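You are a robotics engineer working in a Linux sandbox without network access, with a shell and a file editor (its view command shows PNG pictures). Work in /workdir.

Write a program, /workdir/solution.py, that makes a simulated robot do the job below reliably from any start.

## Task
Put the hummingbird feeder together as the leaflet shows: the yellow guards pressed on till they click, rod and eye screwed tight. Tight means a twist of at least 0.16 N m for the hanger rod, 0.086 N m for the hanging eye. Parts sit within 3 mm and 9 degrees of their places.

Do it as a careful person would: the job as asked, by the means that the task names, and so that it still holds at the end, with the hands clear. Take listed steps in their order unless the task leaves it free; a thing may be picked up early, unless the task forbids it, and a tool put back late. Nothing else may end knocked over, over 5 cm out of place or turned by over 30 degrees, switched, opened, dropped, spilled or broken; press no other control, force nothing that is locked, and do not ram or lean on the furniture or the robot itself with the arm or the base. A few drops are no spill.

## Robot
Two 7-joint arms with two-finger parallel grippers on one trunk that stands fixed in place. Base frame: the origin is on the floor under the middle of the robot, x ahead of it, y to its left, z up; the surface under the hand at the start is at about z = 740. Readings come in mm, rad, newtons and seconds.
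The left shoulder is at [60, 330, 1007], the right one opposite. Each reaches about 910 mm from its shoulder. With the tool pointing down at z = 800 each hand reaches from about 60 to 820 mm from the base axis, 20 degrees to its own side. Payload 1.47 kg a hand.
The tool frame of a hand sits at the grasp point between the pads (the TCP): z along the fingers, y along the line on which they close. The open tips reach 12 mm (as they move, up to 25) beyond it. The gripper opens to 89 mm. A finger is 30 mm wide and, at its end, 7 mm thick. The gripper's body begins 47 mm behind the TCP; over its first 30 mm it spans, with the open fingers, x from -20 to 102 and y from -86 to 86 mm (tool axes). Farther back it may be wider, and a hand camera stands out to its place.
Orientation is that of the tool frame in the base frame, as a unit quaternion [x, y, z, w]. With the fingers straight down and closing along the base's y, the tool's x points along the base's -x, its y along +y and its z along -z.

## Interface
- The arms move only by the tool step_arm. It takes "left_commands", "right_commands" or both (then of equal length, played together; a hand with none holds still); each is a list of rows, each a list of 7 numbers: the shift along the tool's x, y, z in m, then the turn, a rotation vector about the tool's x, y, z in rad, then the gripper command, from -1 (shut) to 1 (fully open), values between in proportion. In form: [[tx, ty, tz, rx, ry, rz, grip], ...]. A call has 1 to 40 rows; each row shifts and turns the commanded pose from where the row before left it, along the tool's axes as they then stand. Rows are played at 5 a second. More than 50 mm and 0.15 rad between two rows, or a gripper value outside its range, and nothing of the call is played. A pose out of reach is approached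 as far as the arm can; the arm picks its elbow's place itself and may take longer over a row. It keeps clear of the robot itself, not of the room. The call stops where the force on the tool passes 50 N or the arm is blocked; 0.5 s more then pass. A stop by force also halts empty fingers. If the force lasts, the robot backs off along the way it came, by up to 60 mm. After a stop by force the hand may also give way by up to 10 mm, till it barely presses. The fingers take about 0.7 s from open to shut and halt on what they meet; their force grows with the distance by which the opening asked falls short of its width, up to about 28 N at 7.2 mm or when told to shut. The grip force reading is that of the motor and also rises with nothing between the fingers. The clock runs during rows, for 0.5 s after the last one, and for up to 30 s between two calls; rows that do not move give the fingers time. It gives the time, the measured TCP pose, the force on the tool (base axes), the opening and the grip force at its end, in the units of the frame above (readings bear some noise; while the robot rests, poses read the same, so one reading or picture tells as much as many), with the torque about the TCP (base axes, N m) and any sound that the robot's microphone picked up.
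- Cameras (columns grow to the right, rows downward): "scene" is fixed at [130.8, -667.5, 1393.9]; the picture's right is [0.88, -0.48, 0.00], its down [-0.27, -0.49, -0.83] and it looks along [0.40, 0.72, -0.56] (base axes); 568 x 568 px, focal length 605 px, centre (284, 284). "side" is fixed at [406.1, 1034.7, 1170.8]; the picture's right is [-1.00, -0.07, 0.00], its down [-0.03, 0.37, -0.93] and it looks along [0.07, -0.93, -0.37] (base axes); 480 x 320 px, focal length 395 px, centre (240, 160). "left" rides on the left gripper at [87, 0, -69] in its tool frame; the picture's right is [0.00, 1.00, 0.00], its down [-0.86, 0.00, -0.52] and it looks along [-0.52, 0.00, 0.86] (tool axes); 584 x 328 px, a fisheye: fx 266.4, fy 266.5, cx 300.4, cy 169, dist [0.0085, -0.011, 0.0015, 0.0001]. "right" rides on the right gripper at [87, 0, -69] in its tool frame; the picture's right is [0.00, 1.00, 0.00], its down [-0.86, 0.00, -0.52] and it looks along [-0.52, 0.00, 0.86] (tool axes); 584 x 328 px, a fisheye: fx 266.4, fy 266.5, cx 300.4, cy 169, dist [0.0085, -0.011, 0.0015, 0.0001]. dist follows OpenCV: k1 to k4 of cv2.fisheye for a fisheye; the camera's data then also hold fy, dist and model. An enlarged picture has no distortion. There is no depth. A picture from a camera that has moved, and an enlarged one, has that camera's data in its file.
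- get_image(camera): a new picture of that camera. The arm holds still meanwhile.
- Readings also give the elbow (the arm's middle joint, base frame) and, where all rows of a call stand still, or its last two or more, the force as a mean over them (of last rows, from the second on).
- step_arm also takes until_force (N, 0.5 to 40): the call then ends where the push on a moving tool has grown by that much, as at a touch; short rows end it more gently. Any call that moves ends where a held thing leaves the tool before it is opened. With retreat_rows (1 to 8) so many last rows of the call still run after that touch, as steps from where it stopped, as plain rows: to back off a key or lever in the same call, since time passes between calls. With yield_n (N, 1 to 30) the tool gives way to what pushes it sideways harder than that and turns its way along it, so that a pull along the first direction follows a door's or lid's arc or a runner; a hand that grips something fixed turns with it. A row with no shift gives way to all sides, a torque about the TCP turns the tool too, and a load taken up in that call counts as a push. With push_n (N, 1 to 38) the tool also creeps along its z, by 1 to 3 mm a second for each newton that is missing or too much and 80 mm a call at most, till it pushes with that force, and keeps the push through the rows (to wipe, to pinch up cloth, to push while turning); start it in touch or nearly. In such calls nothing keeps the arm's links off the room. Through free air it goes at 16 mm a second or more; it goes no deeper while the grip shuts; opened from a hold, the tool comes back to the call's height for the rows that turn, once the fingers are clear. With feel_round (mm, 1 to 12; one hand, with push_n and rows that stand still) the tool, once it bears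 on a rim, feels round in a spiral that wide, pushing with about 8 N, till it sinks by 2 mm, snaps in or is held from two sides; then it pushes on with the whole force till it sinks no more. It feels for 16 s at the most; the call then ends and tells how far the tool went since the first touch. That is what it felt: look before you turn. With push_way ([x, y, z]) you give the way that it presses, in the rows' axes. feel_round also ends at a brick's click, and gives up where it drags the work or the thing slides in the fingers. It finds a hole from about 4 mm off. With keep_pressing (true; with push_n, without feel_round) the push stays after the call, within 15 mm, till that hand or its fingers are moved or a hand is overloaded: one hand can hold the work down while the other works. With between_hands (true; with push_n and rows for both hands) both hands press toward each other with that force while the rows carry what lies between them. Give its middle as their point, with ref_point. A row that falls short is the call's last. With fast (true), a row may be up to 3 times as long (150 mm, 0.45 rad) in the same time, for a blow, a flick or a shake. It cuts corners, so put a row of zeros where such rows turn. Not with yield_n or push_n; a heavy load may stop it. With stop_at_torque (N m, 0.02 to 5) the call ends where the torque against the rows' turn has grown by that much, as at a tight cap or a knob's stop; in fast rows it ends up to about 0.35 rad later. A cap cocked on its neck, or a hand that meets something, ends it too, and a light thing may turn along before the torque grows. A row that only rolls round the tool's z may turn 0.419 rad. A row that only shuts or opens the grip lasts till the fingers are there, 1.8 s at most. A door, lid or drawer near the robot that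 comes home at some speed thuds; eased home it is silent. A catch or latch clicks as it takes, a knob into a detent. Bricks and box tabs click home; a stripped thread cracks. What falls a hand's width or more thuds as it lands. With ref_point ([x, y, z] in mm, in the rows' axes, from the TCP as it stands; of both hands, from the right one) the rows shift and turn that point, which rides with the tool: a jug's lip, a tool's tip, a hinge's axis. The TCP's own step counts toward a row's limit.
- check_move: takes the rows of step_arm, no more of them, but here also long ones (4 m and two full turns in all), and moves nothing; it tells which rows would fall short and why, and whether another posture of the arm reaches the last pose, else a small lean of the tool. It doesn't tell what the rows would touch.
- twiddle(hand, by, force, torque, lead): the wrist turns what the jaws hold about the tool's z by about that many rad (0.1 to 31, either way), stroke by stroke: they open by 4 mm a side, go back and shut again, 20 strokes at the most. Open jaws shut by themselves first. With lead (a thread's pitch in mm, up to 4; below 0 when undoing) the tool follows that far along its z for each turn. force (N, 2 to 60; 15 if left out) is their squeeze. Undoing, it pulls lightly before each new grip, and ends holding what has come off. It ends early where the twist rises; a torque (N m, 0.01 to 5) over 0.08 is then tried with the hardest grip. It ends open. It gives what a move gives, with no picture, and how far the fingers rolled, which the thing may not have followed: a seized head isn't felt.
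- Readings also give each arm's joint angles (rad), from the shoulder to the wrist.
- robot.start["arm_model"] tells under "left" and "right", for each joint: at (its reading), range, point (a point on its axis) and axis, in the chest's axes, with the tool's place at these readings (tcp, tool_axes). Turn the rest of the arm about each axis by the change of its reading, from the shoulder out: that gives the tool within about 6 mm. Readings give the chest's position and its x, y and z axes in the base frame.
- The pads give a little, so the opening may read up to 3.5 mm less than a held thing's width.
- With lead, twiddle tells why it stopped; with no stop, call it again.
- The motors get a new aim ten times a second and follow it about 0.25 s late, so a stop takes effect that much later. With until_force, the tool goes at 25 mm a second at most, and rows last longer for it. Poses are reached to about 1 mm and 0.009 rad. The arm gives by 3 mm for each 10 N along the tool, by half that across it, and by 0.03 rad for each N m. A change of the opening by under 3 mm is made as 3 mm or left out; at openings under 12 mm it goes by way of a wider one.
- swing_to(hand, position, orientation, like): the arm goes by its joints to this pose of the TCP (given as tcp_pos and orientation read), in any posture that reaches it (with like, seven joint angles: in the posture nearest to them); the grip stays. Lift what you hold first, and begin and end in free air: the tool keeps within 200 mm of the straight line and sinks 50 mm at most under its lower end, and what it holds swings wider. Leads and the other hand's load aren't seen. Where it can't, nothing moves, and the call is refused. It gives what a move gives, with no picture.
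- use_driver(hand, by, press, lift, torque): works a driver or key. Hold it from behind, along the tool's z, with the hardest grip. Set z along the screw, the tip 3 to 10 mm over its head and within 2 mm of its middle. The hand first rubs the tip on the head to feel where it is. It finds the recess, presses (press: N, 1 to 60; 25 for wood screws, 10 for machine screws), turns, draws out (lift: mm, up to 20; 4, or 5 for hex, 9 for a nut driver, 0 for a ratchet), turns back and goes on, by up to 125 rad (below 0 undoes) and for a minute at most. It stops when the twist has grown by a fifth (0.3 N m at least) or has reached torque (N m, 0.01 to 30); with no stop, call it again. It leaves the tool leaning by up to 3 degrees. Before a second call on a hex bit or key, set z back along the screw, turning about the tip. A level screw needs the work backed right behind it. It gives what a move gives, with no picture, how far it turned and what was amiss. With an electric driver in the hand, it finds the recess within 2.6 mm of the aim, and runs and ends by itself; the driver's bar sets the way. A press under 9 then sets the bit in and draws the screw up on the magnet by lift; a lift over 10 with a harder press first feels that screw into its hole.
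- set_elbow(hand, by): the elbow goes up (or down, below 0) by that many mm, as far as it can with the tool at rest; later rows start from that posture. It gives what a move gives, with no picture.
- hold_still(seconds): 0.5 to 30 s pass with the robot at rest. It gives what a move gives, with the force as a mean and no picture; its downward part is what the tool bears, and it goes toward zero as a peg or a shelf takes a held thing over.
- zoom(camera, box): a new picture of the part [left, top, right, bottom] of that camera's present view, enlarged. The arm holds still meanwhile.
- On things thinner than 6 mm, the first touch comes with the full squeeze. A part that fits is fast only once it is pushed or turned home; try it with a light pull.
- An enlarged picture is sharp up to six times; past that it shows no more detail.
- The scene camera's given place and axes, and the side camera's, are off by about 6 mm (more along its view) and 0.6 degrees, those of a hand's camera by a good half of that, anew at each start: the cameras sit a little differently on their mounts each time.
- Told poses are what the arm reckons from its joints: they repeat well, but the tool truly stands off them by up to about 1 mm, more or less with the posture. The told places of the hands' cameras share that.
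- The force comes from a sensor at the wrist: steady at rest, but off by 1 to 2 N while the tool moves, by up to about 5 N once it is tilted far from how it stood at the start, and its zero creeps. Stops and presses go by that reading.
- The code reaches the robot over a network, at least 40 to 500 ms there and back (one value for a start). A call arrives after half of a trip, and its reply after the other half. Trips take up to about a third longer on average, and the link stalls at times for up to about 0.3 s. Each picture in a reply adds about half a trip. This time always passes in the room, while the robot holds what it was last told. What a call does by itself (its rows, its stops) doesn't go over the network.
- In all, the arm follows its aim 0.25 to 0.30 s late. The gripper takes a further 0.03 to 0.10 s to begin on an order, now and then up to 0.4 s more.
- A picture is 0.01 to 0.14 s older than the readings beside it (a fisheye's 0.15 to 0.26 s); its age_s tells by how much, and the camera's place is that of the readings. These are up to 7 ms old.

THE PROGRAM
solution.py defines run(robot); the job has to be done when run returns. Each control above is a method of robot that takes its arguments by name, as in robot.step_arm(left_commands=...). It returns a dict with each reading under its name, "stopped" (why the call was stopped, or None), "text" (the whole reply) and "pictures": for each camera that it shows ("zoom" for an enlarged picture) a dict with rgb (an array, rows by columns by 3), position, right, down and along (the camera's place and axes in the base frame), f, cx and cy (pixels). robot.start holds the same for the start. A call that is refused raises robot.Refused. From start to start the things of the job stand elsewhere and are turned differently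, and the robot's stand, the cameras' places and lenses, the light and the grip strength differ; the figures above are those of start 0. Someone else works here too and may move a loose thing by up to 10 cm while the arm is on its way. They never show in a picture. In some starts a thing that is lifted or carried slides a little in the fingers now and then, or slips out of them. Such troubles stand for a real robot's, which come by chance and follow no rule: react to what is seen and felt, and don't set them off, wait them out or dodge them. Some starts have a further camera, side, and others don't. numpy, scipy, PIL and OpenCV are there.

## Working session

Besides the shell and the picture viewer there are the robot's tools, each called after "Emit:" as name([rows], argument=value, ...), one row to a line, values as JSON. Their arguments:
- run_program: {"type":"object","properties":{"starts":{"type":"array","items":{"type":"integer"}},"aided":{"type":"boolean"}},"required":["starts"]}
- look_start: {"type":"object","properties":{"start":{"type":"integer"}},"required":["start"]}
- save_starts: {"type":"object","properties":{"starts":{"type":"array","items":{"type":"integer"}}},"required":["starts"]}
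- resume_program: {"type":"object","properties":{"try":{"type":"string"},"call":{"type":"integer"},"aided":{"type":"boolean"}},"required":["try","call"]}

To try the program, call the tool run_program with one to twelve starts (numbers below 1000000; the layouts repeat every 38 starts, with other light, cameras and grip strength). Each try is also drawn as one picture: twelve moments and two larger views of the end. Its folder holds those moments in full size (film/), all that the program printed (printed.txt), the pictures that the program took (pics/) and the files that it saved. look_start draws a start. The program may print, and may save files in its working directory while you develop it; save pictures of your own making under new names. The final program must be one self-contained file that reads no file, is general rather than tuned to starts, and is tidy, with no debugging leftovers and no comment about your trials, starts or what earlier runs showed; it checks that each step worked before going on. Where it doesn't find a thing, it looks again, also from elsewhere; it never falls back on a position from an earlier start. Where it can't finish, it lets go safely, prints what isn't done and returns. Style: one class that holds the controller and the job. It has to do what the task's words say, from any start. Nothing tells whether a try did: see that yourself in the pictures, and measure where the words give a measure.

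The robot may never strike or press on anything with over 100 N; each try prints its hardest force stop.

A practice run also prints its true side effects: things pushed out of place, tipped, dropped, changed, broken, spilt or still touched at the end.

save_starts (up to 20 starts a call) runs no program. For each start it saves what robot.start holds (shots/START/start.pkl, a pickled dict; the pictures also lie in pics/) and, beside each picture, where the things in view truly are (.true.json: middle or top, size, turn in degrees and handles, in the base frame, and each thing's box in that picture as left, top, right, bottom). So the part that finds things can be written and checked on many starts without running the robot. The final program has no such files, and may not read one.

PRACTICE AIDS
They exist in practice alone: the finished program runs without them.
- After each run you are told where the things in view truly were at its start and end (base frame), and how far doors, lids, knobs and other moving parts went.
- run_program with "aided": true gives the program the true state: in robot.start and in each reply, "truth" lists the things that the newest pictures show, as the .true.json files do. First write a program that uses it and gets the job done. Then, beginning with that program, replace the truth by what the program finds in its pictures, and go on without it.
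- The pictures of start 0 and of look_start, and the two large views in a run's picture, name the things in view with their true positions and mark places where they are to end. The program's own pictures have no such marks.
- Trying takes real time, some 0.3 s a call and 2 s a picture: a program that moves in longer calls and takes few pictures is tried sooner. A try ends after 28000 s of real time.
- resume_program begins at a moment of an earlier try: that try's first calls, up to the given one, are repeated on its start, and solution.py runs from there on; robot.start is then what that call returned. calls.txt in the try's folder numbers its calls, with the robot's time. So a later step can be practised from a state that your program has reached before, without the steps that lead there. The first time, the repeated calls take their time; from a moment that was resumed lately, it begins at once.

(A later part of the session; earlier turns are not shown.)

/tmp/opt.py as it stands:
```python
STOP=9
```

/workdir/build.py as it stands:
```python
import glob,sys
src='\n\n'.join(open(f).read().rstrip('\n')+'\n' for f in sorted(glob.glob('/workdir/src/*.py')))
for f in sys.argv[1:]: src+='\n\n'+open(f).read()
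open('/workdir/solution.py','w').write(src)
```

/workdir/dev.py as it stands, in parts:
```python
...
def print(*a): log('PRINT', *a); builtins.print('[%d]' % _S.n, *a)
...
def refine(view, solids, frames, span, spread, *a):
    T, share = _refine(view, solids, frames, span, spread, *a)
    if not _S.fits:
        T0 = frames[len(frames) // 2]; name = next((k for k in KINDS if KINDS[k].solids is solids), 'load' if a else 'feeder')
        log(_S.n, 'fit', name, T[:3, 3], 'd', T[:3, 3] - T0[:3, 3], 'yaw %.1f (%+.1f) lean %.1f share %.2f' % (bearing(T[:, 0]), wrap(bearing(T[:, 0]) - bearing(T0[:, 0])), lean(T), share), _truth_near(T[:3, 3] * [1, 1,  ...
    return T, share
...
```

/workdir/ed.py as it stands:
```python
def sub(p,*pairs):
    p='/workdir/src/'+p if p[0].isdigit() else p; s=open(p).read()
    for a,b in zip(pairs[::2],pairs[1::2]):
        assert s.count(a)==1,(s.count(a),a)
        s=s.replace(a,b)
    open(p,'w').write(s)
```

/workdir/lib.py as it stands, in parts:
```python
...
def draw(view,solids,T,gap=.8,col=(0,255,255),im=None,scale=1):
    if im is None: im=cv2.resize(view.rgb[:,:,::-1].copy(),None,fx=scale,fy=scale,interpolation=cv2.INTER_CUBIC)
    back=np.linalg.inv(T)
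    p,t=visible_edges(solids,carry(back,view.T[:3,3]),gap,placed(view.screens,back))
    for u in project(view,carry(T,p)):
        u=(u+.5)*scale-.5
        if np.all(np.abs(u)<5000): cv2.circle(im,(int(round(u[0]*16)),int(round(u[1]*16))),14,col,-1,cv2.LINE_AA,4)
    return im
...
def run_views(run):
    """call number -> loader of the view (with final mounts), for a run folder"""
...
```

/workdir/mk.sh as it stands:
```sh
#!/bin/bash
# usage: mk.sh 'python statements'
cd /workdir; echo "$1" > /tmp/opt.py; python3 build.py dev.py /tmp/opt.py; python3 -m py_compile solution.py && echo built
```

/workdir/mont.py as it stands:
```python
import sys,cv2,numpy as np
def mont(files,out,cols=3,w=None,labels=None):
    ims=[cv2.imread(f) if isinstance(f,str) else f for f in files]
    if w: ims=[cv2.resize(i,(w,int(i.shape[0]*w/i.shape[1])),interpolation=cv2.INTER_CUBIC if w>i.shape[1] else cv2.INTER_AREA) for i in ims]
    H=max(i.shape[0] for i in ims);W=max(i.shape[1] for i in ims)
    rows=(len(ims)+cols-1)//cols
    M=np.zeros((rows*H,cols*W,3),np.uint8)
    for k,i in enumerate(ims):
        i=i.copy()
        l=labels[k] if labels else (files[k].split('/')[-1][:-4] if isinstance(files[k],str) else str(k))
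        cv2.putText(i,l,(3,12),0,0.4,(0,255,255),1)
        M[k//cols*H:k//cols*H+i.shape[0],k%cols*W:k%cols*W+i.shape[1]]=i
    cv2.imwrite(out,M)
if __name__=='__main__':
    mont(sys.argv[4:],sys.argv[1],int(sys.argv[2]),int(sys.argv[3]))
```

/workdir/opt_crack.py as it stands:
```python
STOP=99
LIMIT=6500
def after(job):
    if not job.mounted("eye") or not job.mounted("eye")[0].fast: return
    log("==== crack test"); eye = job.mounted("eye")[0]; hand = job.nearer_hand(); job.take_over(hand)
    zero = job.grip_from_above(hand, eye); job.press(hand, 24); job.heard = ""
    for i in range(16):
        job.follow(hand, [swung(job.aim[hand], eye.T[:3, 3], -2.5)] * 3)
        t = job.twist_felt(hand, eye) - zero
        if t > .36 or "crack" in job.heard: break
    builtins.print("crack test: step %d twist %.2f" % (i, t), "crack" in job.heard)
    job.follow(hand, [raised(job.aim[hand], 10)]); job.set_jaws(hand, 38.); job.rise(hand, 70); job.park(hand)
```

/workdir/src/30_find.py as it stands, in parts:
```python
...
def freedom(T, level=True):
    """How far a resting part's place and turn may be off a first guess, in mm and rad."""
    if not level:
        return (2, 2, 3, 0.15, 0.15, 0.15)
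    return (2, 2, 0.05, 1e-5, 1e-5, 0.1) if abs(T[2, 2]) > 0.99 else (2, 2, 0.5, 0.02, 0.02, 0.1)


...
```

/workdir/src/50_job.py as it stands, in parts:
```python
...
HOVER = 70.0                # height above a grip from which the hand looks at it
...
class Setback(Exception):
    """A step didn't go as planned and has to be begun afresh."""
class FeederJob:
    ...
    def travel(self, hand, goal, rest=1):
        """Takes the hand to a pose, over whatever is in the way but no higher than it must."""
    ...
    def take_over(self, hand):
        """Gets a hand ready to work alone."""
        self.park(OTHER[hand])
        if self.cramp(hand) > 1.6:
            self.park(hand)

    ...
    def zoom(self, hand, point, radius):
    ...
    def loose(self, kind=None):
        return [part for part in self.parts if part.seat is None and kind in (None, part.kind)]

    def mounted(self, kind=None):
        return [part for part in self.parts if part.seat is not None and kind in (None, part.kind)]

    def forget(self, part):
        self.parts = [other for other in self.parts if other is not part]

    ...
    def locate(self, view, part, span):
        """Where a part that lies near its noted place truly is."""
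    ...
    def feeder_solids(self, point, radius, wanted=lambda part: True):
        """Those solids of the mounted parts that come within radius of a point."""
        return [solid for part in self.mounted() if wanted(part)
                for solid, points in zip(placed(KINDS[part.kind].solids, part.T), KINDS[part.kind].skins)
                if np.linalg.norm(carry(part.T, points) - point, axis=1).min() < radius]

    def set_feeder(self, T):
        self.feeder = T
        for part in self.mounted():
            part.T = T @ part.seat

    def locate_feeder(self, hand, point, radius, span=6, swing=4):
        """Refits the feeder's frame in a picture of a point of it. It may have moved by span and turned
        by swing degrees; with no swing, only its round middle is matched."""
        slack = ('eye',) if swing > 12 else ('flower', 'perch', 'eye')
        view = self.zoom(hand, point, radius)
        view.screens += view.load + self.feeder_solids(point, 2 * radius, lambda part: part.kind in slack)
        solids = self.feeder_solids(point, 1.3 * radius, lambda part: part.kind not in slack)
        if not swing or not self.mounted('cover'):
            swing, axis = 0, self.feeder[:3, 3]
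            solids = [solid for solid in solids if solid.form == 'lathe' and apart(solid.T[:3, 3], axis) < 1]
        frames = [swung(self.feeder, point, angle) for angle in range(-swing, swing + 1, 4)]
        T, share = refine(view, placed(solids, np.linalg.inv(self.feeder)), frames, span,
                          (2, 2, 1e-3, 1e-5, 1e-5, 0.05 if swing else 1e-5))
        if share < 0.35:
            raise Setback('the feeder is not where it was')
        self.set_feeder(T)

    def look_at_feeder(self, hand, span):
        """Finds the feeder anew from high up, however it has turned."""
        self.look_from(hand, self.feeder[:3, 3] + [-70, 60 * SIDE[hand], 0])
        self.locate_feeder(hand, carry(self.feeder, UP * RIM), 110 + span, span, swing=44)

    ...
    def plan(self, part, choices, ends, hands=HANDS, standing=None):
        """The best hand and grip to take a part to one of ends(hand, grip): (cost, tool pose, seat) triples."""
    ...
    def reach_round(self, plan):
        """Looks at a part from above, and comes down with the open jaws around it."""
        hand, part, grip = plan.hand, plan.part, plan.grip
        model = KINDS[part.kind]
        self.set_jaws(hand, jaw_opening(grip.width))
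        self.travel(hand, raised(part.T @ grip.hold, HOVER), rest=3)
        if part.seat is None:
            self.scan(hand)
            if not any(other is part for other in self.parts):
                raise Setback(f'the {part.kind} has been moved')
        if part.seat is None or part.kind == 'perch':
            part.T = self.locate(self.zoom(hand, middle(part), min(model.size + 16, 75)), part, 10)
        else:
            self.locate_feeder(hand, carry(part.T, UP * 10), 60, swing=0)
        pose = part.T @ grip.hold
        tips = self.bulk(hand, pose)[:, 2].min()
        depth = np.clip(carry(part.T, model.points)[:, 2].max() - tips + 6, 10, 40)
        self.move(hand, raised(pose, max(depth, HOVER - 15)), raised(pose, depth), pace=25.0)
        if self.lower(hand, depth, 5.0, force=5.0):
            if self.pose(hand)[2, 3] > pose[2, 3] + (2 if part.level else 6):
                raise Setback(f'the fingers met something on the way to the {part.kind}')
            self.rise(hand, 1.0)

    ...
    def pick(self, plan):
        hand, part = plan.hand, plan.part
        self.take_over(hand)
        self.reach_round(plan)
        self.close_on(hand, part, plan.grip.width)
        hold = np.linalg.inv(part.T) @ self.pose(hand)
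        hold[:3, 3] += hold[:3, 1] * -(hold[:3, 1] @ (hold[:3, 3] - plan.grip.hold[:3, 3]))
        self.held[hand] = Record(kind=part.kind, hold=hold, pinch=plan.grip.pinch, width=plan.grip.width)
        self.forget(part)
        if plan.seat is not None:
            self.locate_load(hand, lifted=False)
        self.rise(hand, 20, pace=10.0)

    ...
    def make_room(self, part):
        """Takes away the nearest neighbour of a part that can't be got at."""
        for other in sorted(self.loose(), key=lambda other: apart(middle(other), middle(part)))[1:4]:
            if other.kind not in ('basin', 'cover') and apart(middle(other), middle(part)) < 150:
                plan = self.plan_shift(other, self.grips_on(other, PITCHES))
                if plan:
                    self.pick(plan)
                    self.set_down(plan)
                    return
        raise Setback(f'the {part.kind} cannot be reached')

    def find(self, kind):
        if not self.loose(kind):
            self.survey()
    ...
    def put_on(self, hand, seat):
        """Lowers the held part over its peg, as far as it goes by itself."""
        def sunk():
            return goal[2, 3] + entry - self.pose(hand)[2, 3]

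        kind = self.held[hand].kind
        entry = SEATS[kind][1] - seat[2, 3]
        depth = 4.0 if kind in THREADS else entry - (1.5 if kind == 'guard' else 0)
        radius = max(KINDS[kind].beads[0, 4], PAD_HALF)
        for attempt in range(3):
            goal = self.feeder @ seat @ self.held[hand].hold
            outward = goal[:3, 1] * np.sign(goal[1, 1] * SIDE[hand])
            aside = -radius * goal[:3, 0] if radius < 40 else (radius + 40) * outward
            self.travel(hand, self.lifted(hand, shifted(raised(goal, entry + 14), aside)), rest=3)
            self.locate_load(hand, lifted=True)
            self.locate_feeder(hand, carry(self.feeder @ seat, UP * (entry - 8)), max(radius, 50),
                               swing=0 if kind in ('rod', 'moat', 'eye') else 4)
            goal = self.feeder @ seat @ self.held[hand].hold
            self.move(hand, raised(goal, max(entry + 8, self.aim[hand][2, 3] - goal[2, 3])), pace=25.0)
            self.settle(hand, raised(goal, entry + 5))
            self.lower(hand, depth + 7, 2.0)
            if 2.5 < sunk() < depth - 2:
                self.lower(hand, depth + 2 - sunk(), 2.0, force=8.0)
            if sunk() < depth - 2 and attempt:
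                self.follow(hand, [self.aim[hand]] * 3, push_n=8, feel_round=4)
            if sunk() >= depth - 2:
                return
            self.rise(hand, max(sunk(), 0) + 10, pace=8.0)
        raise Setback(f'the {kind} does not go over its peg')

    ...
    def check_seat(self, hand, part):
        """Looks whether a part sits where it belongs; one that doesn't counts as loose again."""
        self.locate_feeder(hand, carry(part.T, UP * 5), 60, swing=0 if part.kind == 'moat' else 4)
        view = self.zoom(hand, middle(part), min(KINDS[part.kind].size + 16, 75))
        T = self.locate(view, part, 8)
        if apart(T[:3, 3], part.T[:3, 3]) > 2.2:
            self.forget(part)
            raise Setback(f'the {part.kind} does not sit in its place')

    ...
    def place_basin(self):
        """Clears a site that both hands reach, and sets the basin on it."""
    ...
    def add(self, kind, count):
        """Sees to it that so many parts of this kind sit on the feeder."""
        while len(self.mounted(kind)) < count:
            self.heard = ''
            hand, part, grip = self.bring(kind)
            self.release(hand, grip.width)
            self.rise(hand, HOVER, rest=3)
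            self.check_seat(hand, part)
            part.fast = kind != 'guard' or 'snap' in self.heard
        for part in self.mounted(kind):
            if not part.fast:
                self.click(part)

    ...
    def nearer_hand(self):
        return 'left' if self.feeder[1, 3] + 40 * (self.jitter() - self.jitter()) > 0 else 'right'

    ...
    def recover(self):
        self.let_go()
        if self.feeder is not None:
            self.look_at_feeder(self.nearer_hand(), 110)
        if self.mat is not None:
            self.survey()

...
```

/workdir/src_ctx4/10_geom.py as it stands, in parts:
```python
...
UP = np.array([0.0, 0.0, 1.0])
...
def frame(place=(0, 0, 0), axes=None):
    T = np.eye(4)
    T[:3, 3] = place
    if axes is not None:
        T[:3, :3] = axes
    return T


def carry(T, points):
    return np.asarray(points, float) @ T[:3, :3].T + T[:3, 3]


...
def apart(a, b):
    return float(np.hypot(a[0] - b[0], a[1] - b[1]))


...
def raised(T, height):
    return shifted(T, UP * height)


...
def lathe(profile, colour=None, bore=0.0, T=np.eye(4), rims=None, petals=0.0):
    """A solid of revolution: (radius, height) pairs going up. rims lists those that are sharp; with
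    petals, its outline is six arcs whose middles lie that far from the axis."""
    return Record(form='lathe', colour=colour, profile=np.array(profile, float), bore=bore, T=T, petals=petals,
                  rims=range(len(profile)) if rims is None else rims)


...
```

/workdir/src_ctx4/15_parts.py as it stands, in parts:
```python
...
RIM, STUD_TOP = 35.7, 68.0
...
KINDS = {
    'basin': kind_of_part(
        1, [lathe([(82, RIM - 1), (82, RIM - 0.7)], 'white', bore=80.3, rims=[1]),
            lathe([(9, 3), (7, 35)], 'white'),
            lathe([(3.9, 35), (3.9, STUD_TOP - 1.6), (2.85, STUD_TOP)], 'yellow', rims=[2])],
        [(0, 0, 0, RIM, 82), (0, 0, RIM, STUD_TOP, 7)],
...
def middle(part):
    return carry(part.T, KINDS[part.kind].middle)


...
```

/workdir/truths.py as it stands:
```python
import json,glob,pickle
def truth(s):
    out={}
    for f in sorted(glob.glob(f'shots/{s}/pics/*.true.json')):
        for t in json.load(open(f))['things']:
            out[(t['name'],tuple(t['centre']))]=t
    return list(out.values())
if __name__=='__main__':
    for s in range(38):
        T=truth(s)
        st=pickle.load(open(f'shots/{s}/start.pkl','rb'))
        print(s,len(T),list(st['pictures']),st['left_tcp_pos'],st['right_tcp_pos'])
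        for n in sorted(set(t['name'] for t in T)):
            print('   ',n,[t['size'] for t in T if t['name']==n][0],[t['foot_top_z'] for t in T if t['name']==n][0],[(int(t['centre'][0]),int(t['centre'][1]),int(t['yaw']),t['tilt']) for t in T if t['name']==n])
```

```bash
cd /workdir && cat > t_basin.py <<'E'
from lib import *
cases=[('018_start23',[(77,705,30),(188,705,30),(197,531,43),(208,531,43),(275,531,43)]),('015_start0',[(81,615,76),(131,615,76),(140,553,1),(151,553,1)]),('015_start1',[(88,652,23),(137,652,23),(146,479,107),(157,479,107)]),('015_start32',[(89,735,47),(154,735,47),(163,524,-36),(174,524,-36)])]
stud=lathe([(3.9, 35), (3.9, STUD_TOP - 1.6), (2.85, STUD_TOP)], 'yellow', rims=[2]); col=lathe([(9, 3), (7, 35)], 'white')
models={'old':KINDS['basin'].solids,
 'thin':[lathe([(82, RIM - 1), (82, RIM - 0.7)], 'white', bore=81.9, rims=[]),col,stud],
 'thin,nocol':[lathe([(82, RIM - 1), (82, RIM - 0.7)], 'white', bore=81.9, rims=[]),stud],
 'top':[lathe([(81.8, RIM - .3), (81.8, RIM)], 'white', bore=81.7, rims=[]),col,stud]}
ims=[]
for run,cs in cases:
    g=run_views(run)
    for n,x,y in cs:
        out=[]
        for name,m in models.items():
            v=g(n); T,sh=refine(v,m,[frame([x+2,y-2,0])],10,freedom(np.eye(4)))
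            out.append('%s %+.1f %+.1f %.2f'%(name,T[0,3]-x,T[1,3]-y,sh))
        print(run,n,(v.T[:3,3]-[x,y,0]).round(),' | '.join(out))
        if n in(275,197) and run[:3]=='018' or n in (174,89) and run=='015_start32':
            im=draw(v,models['thin'],frame([x,y,0]),gap=6,scale=2); cv2.imwrite('v/b%d.png'%n,im); ims.append('v/b%d.png'%n)
mont(ims,'v/a.png',2,800)
E
python3 t_basin.py
```

```text
018_start23 77 [-145. -256.  345.] old +0.9 +1.7 0.47 | thin +0.6 -0.1 0.54 | thin,nocol +0.6 -0.0 0.67 | top +0.3 -0.6 0.55
018_start23 188 [ 33. -47. 226.] old -0.1 +0.8 0.42 | thin -0.1 +0.9 0.59 | thin,nocol -0.1 +0.8 0.56 | top +0.1 +0.8 0.66
018_start23 197 [ 16. -57. 346.] old +0.2 +1.1 0.56 | thin +0.4 +0.7 0.60 | thin,nocol +0.3 +0.6 0.66 | top +0.5 +0.6 0.57
018_start23 208 [-72.  65. 333.] old -0.3 +1.1 0.44 | thin -0.8 +0.0 0.68 | thin,nocol -0.8 -0.0 0.80 | top -1.9 +0.1 0.62
018_start23 275 [150. -45. 182.] old -1.8 +1.8 0.35 | thin -2.5 +3.0 0.48 | thin,nocol -2.6 +2.9 0.51 | top -1.8 +2.9 0.48
015_start0 81 [ -55. -311.  335.] old +1.1 -0.0 0.62 | thin +0.9 +1.1 0.56 | thin,nocol +0.5 -1.6 0.68 | top +0.3 -2.2 0.70
015_start0 131 [ 80. -32. 205.] old +1.0 -0.2 0.53 | thin +1.0 -0.2 0.73 | thin,nocol +1.1 -0.2 0.72 | top +1.2 -0.3 0.66
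015_start0 140 [ 72. -45. 326.] old +0.8 -1.3 0.69 | thin +0.9 -1.5 0.88 | thin,nocol +0.9 -1.6 0.92 | top +1.0 -1.7 0.86
015_start0 151 [141.  73. 183.] old +0.7 -1.8 0.56 | thin +1.3 -1.8 0.57 | thin,nocol +1.3 -1.8 0.62 | top +1.8 -1.3 0.57
015_start1 88 [ -93. -254.  335.] old +1.1 -0.6 0.54 | thin +0.8 -2.3 0.59 | thin,nocol +0.8 -2.3 0.72 | top +0.6 -2.9 0.59
015_start1 137 [ 84. -43. 206.] old +0.6 -0.7 0.58 | thin +0.7 -0.7 0.73 | thin,nocol +0.7 -0.7 0.77 | top +0.8 -0.8 0.79
015_start1 146 [ 82. -47. 327.] old +0.9 -0.2 0.67 | thin +1.0 -0.3 0.84 | thin,nocol +1.0 -0.3 0.86 | top +1.2 -0.4 0.83
015_start1 157 [147.  65. 185.] old -1.5 -2.1 0.46 | thin +0.7 -1.4 0.51 | thin,nocol +0.7 -1.4 0.55 | top +1.3 -1.1 0.52
015_start32 89 [-171. -276.  338.] old +2.1 +1.6 0.48 | thin +2.3 +1.6 0.60 | thin,nocol +2.4 +1.7 0.66 | top +1.9 +1.0 0.61
015_start32 154 [ 58. -27. 230.] old -0.5 -0.3 0.55 | thin -0.5 -0.3 0.80 | thin,nocol -0.4 -0.3 0.79 | top -0.3 -0.4 0.76
015_start32 163 [  4. -63. 351.] old -0.7 +0.3 0.60 | thin -0.5 +0.1 0.67 | thin,nocol -0.5 +0.1 0.72 | top -0.5 +0.0 0.66
015_start32 174 [153.  30. 186.] old -3.6 -1.2 0.46 | thin -3.7 +0.7 0.47 | thin,nocol -3.7 +0.7 0.60 | top -3.0 +1.0 0.46
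```

View /workdir/v/a.png

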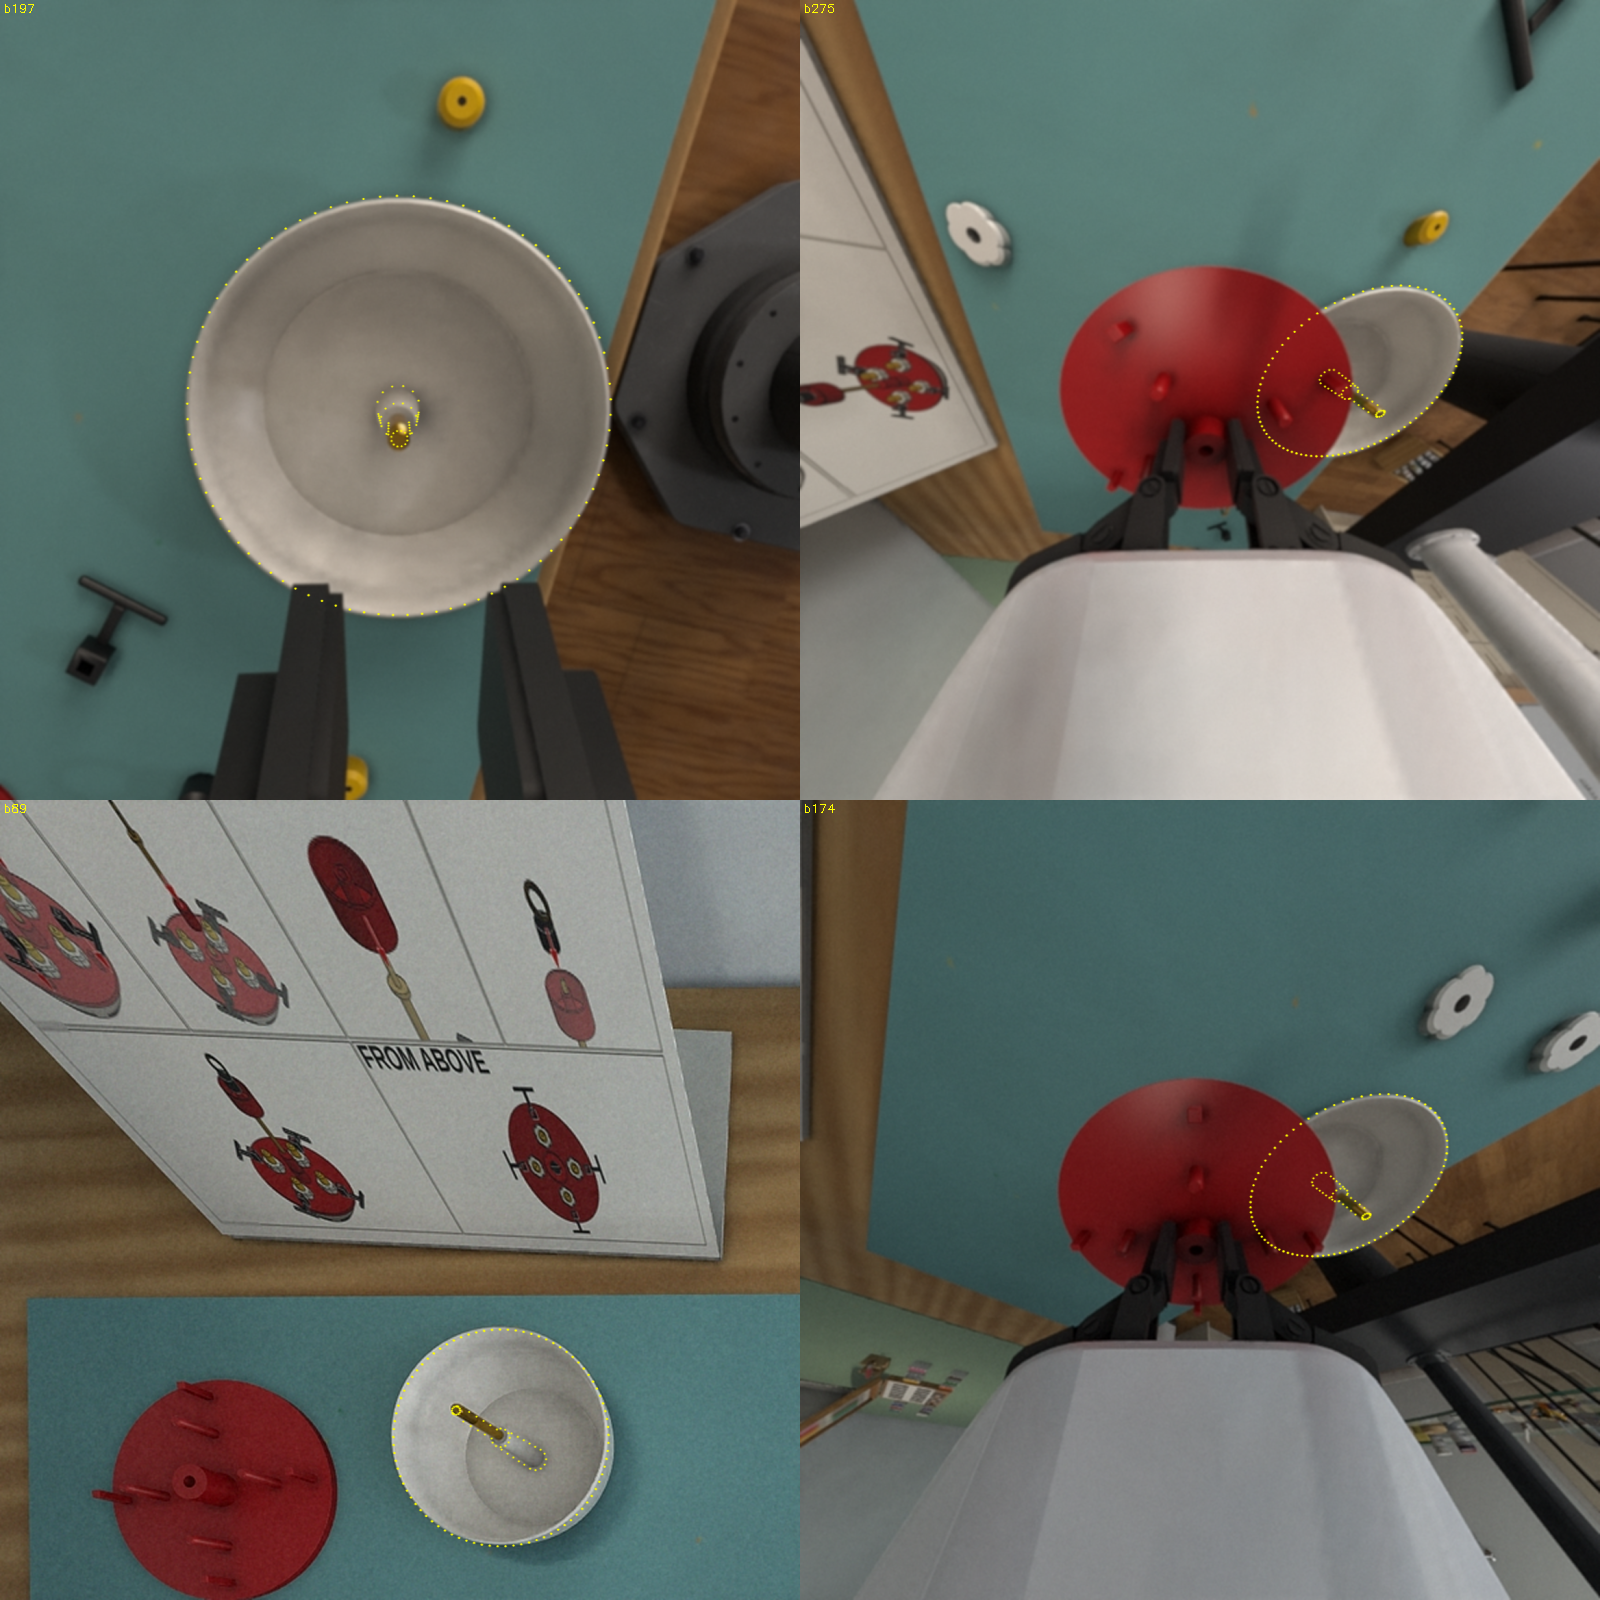

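```bash
cd /workdir && cat ed.py && python3 - <<'E'
from ed import sub
sub('15_parts.py', """        1, [lathe([(82, RIM - 1), (82, RIM - 0.7)], 'white', bore=80.3, rims=[1]),
            lathe([(9, 3), (7, 35)], 'white'),
""", """        1, [lathe([(82, RIM - 1), (82, RIM - 0.7)], 'white', bore=81.9, rims=[]),
""")
sub('50_job.py', """                if np.linalg.norm(carry(part.T, points) - point, axis=1).min() < radius]
""", """                if np.linalg.norm(carry(part.T, [*points, points.mean(axis=0)]) - point, axis=1).min() < radius]
""",
"""    def locate_feeder(self, hand, point, radius, span=6, swing=4):
        \"\"\"Refits the feeder's frame in a picture of a point of it. It may have moved by span and turned
        by swing degrees; with no swing, only its round middle is matched.\"\"\"
""", """    def locate_feeder(self, hand, point, radius, span=6, swing=12, doubt=0):
        \"\"\"Refits the feeder's frame in a picture of a point of it. It may have moved by span and turned
        by swing degrees; with no swing, only its round middle is matched. Shifts below doubt are ignored.\"\"\"
""",
"""            raise Setback('the feeder is not where it was')
        self.set_feeder(T)
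""", """            raise Setback('the feeder is not where it was')
        if apart(T[:3, 3], self.feeder[:3, 3]) >= doubt:
            self.set_feeder(T)
""",
"""        if part.seat is None or part.kind == 'perch':
            part.T = self.locate(self.zoom(hand, middle(part), min(model.size + 16, 75)), part, 10)
        else:
            self.locate_feeder(hand, carry(part.T, UP * 10), 60, swing=0)
""", """        if part.seat is None or part.kind == 'perch':
            part.T = self.locate(self.zoom(hand, middle(part), min(model.size + 16, 75)), part, 10)
        else:
            self.locate_feeder(hand, carry(part.T, UP * 10), 60, swing=0)
        if part.seat is None:
            self.forget(part)
""",
"""        self.held[hand] = Record(kind=part.kind, hold=hold, pinch=plan.grip.pinch, width=plan.grip.width)
        self.forget(part)
""", """        self.held[hand] = Record(kind=part.kind, hold=hold, pinch=plan.grip.pinch, width=plan.grip.width)
""",
"""            self.locate_feeder(hand, carry(self.feeder @ seat, UP * (entry - 8)), max(radius, 50),
                               swing=0 if kind in ('rod', 'moat', 'eye') else 4)
""", """            self.locate_feeder(hand, carry(self.feeder @ seat, UP * (entry - 8)), 50,
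                               swing=0 if kind in ('rod', 'moat', 'eye') else 12, doubt=5 if kind == 'cover' else 0)
""",
"""            if plan:
                self.pick(plan)
                self.put_on(plan.hand, plan.seat)
""", """            if plan:
                if kind == 'cover':     # once in the hand, it hides most of the basin
                    self.take_over(plan.hand)
                    self.travel(plan.hand, raised(plan.end, HOVER), rest=3)
                    self.locate_feeder(plan.hand, carry(self.feeder, UP * RIM), 100, span=12)
                self.pick(plan)
                self.put_on(plan.hand, plan.seat)
""",
"""        self.locate_feeder(hand, carry(part.T, UP * 5), 60, swing=0 if part.kind == 'moat' else 4)
        view = self.zoom(hand, middle(part), min(KINDS[part.kind].size + 16, 75))
        T = self.locate(view, part, 8)
        if apart(T[:3, 3], part.T[:3, 3]) > 2.2:
""", """        self.locate_feeder(hand, carry(part.T, UP * 5), 60, swing=0 if part.kind == 'moat' else 12)
        if part.kind == 'cover':
            return
        T = self.locate(self.zoom(hand, middle(part), KINDS[part.kind].size + 16), part, 8)
        if apart(T[:3, 3], part.T[:3, 3]) > 2.2:
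""",
"""        \"\"\"Sees to it that so many parts of this kind sit on the feeder.\"\"\"
""", """        \"\"\"Sees to it that so many parts of this kind sit on the feeder.\"\"\"
        if self.feeder is None:
            self.place_basin()
""",
"""        if self.feeder is not None:
            self.look_at_feeder(self.nearer_hand(), 110)
        if self.mat is not None:
""", """        if self.mounted('cover'):
            self.look_at_feeder(self.nearer_hand(), 110)
        else:       # the bare basin is looked for like any loose part
            self.parts, self.feeder = self.loose(), None
        if self.mat is not None:
""")
E
cat > t_basin2.py <<'E'
from lib import *
# simulate a tight zoom is not possible offline; check the wide sideways pictures with stud+rim
for run,n,x,y in [('018_start23',275,531,43),('015_start0',151,553,.5),('015_start1',157,479,107),('015_start32',174,524,-36)]:
    v=run_views(run)(n); print(run,v.f,v.rgb.shape, v.f/np.linalg.norm(v.T[:3,3]-[x,y,60]))
E
python3 t_basin2.py; sed -n 1,200p mock.py
```

```text
def sub(p,*pairs):
    p='/workdir/src/'+p if p[0].isdigit() else p; s=open(p).read()
    for a,b in zip(pairs[::2],pairs[1::2]):
        assert s.count(a)==1,(s.count(a),a)
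        s=s.replace(a,b)
    open(p,'w').write(s)
018_start23 136.2 (584, 584, 3) 0.6848341347959115
015_start0 136.2 (584, 584, 3) 0.6768936562594149
015_start1 136.2 (584, 584, 3) 0.6696162554606324
015_start32 136.2 (584, 584, 3) 0.6798960919063297
# kinematic dry run of the planner on the true layouts
from lib import *
from truths import truth
import sys,time,traceback
np.set_printoptions(precision=1,suppress=True,linewidth=200)
N={'feeder basin':'basin','feeder cover':'cover','port flower':'flower','bee guard':'guard','feeder perch':'perch','hanger rod':'rod','ant moat':'moat'}
class R:
    class Refused(Exception): pass
def matrect(s):
    st=pickle.load(open(f'shots/{s}/start.pkl','rb')); P=[]
    for h,p in st['pictures'].items():
        if h=='side' or (s==32 and h=='right'): continue
        v=make_view(p,746,np.eye(4)); r,g,b=v.rgb.reshape(-1,3).T+4.; t=(g>1.15*r)&(b>1.05*r)&(g>40); c=np.median([r[t],g[t],b[t]],axis=1) if t.mean()>.05 else None
        if c is None: continue
        m=cv2.morphologyEx((colour_masks(v,c)['mat']&(sight(v,all_pixels(v))[...,2]<-.4)).astype(np.uint8),cv2.MORPH_OPEN,np.ones((5,5)))
        _,l,t,_=cv2.connectedComponentsWithStats(m); P.append(on_level(v,all_pixels(v)[l==1+t[1:,4].argmax()],0)[:,:2])
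    lo,hi=np.percentile(P[-1] if len(P)<2 else np.vstack(P),[.3,99.7],axis=0); return lo,hi
class M(FeederJob):
    def follow(s,h,poses,**k):
        for T in poses:
            d=np.linalg.inv(s.aim[h])@T; r=Rotation.from_matrix(d[:3,:3]).as_rotvec()
            assert np.linalg.norm(d[:3,3])<=50 and np.linalg.norm(r)<=(.15 if np.hypot(*r[:2])>1e-4 else .419),(d,r)
            s.aim[h]=T
            w=T[:3,3]-247*T[:3,2]-s.shoulder[h]; a=w@T[:3,2]; s.maxs=max(s.maxs,np.hypot(a,np.linalg.norm(w-a*T[:3,2])-76))
            if s.mat is not None: s.minl=min(s.minl,s.leaflet_gap(s.bulk(h,T)))
        s.t+=len(poses)*.2+.7; s.n+=1; L=s.last=dict(s.last); L[h+'_tcp_pos']=T[:3,3]+[0,0,746]; L[h+'_orientation']=Rotation.from_matrix(T[:3,:3]).as_quat()
        if s.opening[h]: L[h+'_gripper_width']=s.opening[h]
        if s.turning: L[h+'_moment']=np.array(L[h+'_moment'])+[0,0,.02] if not s.opening[h] else np.zeros(3)
        if 'stop_at_torque' in k: s.k+=1; return s.k%10 in (0,9)
        return False
    def close_on(s,h,p,w): s.set_jaws(h,0.); s.last[h+'_gripper_width']=w
    def press(s,h,f,until=None): s.heard='snap'; s.last[h+'_gripper_width']=0; s.t+=8
    def look_round(s,st): pass
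    def cramp(s,h): return 0
    def grip_from_above(s,h,p): s.thr=THREADS[p.kind].width; z=FeederJob.grip_from_above(s,h,p); s.thr=0; return z
    def width(s,h): return getattr(s,'thr',0) if getattr(s,'thr',0) and not s.opening[h] else FeederJob.width(s,h)
    def touch_mat(s,h): pass
    def calibrate(s,h): pass
    def scan(s,h): pass
    def zoom(s,h,p,r):
        c=s.pose(h)@s.lens[h]; u=project(s.wide[h],p,c)
        if not in_picture(s.wide[h],u,10): s.note.append('OUT OF VIEW %s'%u)
        s.pics+=1; return None
    def locate(s,v,p,span): return p.T
    def locate_feeder(s,h,p,r,*a,**k): s.zoom(h,p,r)
    def locate_load(s,h,lifted): s.pics+=1
    def twist_tight(s,h,p,z): s.turning=1; FeederJob.twist_tight(s,h,p,z); s.turning=0
    def plan_tightening(s,rod):
        F=s.feeder; cs=[]
        for a in range(0,90,10):
            s.set_feeder(swung(F,F[:3,3],a))
            try: cs.append(FeederJob.plan_tightening(s,rod).cost)
            except Setback: cs.append(99)
        s.set_feeder(F); s.note.append('tight%.0f'%max(cs)); return FeederJob.plan_tightening(s,rod)
    def release(s,h,w):
        if s.held[h]: s.rel=s.carried(h)
        FeederJob.release(s,h,w)
    def examine(s,h,kinds,place):
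        s.zoom(h,place,1); T=s.rel
        if lean(T)<40: T=frame([*T[:2,3],0],turn('z',bearing(T[:,0])))
        p=Record(kind=kinds[0],T=T,seat=None,level=True); s.parts.append(p); return p
    def set_down(s,p):
        T=p.part.T@p.grip.hold; s.note.append('%s(%.0f>%.0f c%.0f)'%(p.part.kind,np.degrees(np.arcsin(T[2,0])),np.degrees(np.arcsin(p.end[2,0])),p.cost)); return FeederJob.set_down(s,p)
    def recover(s): s.note.append('RECOVER'); s.let_go()
for s in map(int,sys.argv[1:]) if sys.argv[1:] else range(38):
    r=R(); r.start=pickle.load(open(f'shots/{s}/start.pkl','rb')); j=M(r); j.t=j.n=j.k=j.pics=j.turning=j.maxs=0; j.minl=99; j.note=[]; t0=time.time()
    lo,hi=matrect(s); hi[0]=min(hi[0],lo[0]+440); j.mat=Record(middle=(lo+hi)/2,half=(hi-lo)/2,axes=np.eye(2))
    for t in truth(s):
        k=N[t['name']]; A=turn('z',t['yaw']+(30 if k=='flower' else 0))@(LYING if t['tilt']>60 else turn('x',t['tilt']))
        j.parts.append(Record(kind=k,T=resting(k,A,np.array(t['centre']),-6 if t['tilt'] else 0),seat=None,level=not t['tilt'] or t['tilt']>60))
    rng=np.random.default_rng(s)
    while 1:
        p=np.array([*rng.uniform(lo+30,hi-30),0]); T=resting('eye',turn('z',rng.uniform(0,360))@LYING,p,0)
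        if gaps(columns('eye',T),j.standing())[0].min()>20 and p[1]<200: break
    j.parts.append(Record(kind='eye',T=T,seat=None,level=True))
    out=[]; print=lambda x:out.append(x)
    try: j.run()
    except Exception: out.append(traceback.format_exc()[-700:])
    del print
    print(s,'mat',lo.round(),hi.round(),'site',j.site[:2].round() if j.site is not None else None,'t%.0f n%d p%d cpu%.0f reach%.0f leaf%.0f'%(j.t,j.n,j.pics,time.time()-t0,j.maxs,j.minl),' '.join(j.note),[o for o in out if 'put together' not in o][:3] or '',flush=True)
```

```bash
cd /workdir && (python3 mock.py 0 & python3 mock.py 23; wait) && ./mk.sh 'STOP=1'
```

```text
The feeder is put together.
0 mat [ 402. -371.] [828. 512.] site [552.  -1.] t872 n460 p132 cpu21 reach662 leaf9 flower(0>0 c5) basin(0>0 c2) flower(15>15 c10) guard(15>15 c8) guard(15>15 c8) tight11 eye(-15>57 c20) 
The feeder is put together.
23 mat [ 450. -422.] [871. 462.] site [530. -42.] t949 n495 p138 cpu24 reach647 leaf4 perch(0>0 c5) guard(0>0 c6) guard(0>0 c5) basin(15>15 c5) flower(-0>9 c10) flower(30>30 c15) flower(42>42 c17) perch(0>0 c6) tight11 eye(42>-30 c17) 
built
```

Emit:
run_program(starts=[5], aided=true)

```text
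start 5: the program ran to its end; ended at 32 s after 29 calls; force stops 0; side effects: none; picture: runs/019_start5/film.png
truly, at the start (base frame, mm): feeder basin middle [737.0, -135.0, 780.0], turned 178.0 degrees; feeder cover middle [691.0, 115.0, 758.0], turned -12.0 degrees; port flower middle [427.0, -156.0, 751.0], turned -52.0 degrees; feeder perch middle [541.0, 293.0, 753.0], turned 141.0 degrees; port flower middle [427.0, -233.0, 751.0], turned 36.0 degrees; feeder perch middle [469.0, 291.0, 753.0], turned -147.0 degrees; port flower middle [506.0, -212.0, 751.0], turned -69.0 degrees; feeder perch middle [600.0, -59.0, 753.0], turned -134.0 degrees; port flower middle [601.0, -524.0, 751.0], turned 11.0 degrees; feeder perch middle [564.0, -281.0, 753.0], turned 168.0 degrees; ant moat middle [790.0, -497.0, 758.0], turned -171.0 degrees; bee guard middle [411.0, -21.0, 753.0], turned 20.0 degrees; bee guard middle [705.0, -569.0, 748.0], turned 178.0 degrees; bee guard middle [584.0, -396.0, 753.0], turned 166.0 degrees; bee guard middle [649.0, -476.0, 753.0], turned -18.0 degrees; hanger rod middle [530.0, -410.0, 810.0], turned 0.0 degrees
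truly, at the end (base frame, mm): feeder basin middle [737.0, -135.0, 780.0], turned 178.0 degrees; feeder cover middle [691.0, 115.0, 758.0], turned -12.0 degrees; port flower middle [427.0, -156.0, 751.0], turned -52.0 degrees; feeder perch middle [541.0, 293.0, 753.0], turned 141.0 degrees; port flower middle [427.0, -233.0, 751.0], turned 36.0 degrees; feeder perch middle [469.0, 291.0, 753.0], turned -147.0 degrees; port flower middle [506.0, -212.0, 751.0], turned -69.0 degrees; feeder perch middle [600.0, -59.0, 753.0], turned -134.0 degrees; port flower middle [601.0, -524.0, 751.0], turned 11.0 degrees; feeder perch middle [564.0, -281.0, 753.0], turned 168.0 degrees; ant moat middle [790.0, -497.0, 758.0], turned -171.0 degrees; bee guard middle [411.0, -21.0, 753.0], turned 20.0 degrees; bee guard middle [705.0, -569.0, 748.0], turned 178.0 degrees; bee guard middle [584.0, -396.0, 753.0], turned 166.0 degrees; bee guard middle [649.0, -476.0, 753.0], turned -18.0 degrees; hanger rod middle [530.0, -410.0, 810.0], turned 0.0 degrees
```

```bash
cd /workdir && ./mk.sh "$(cat opt_crack.py)"
```

```text
built
```

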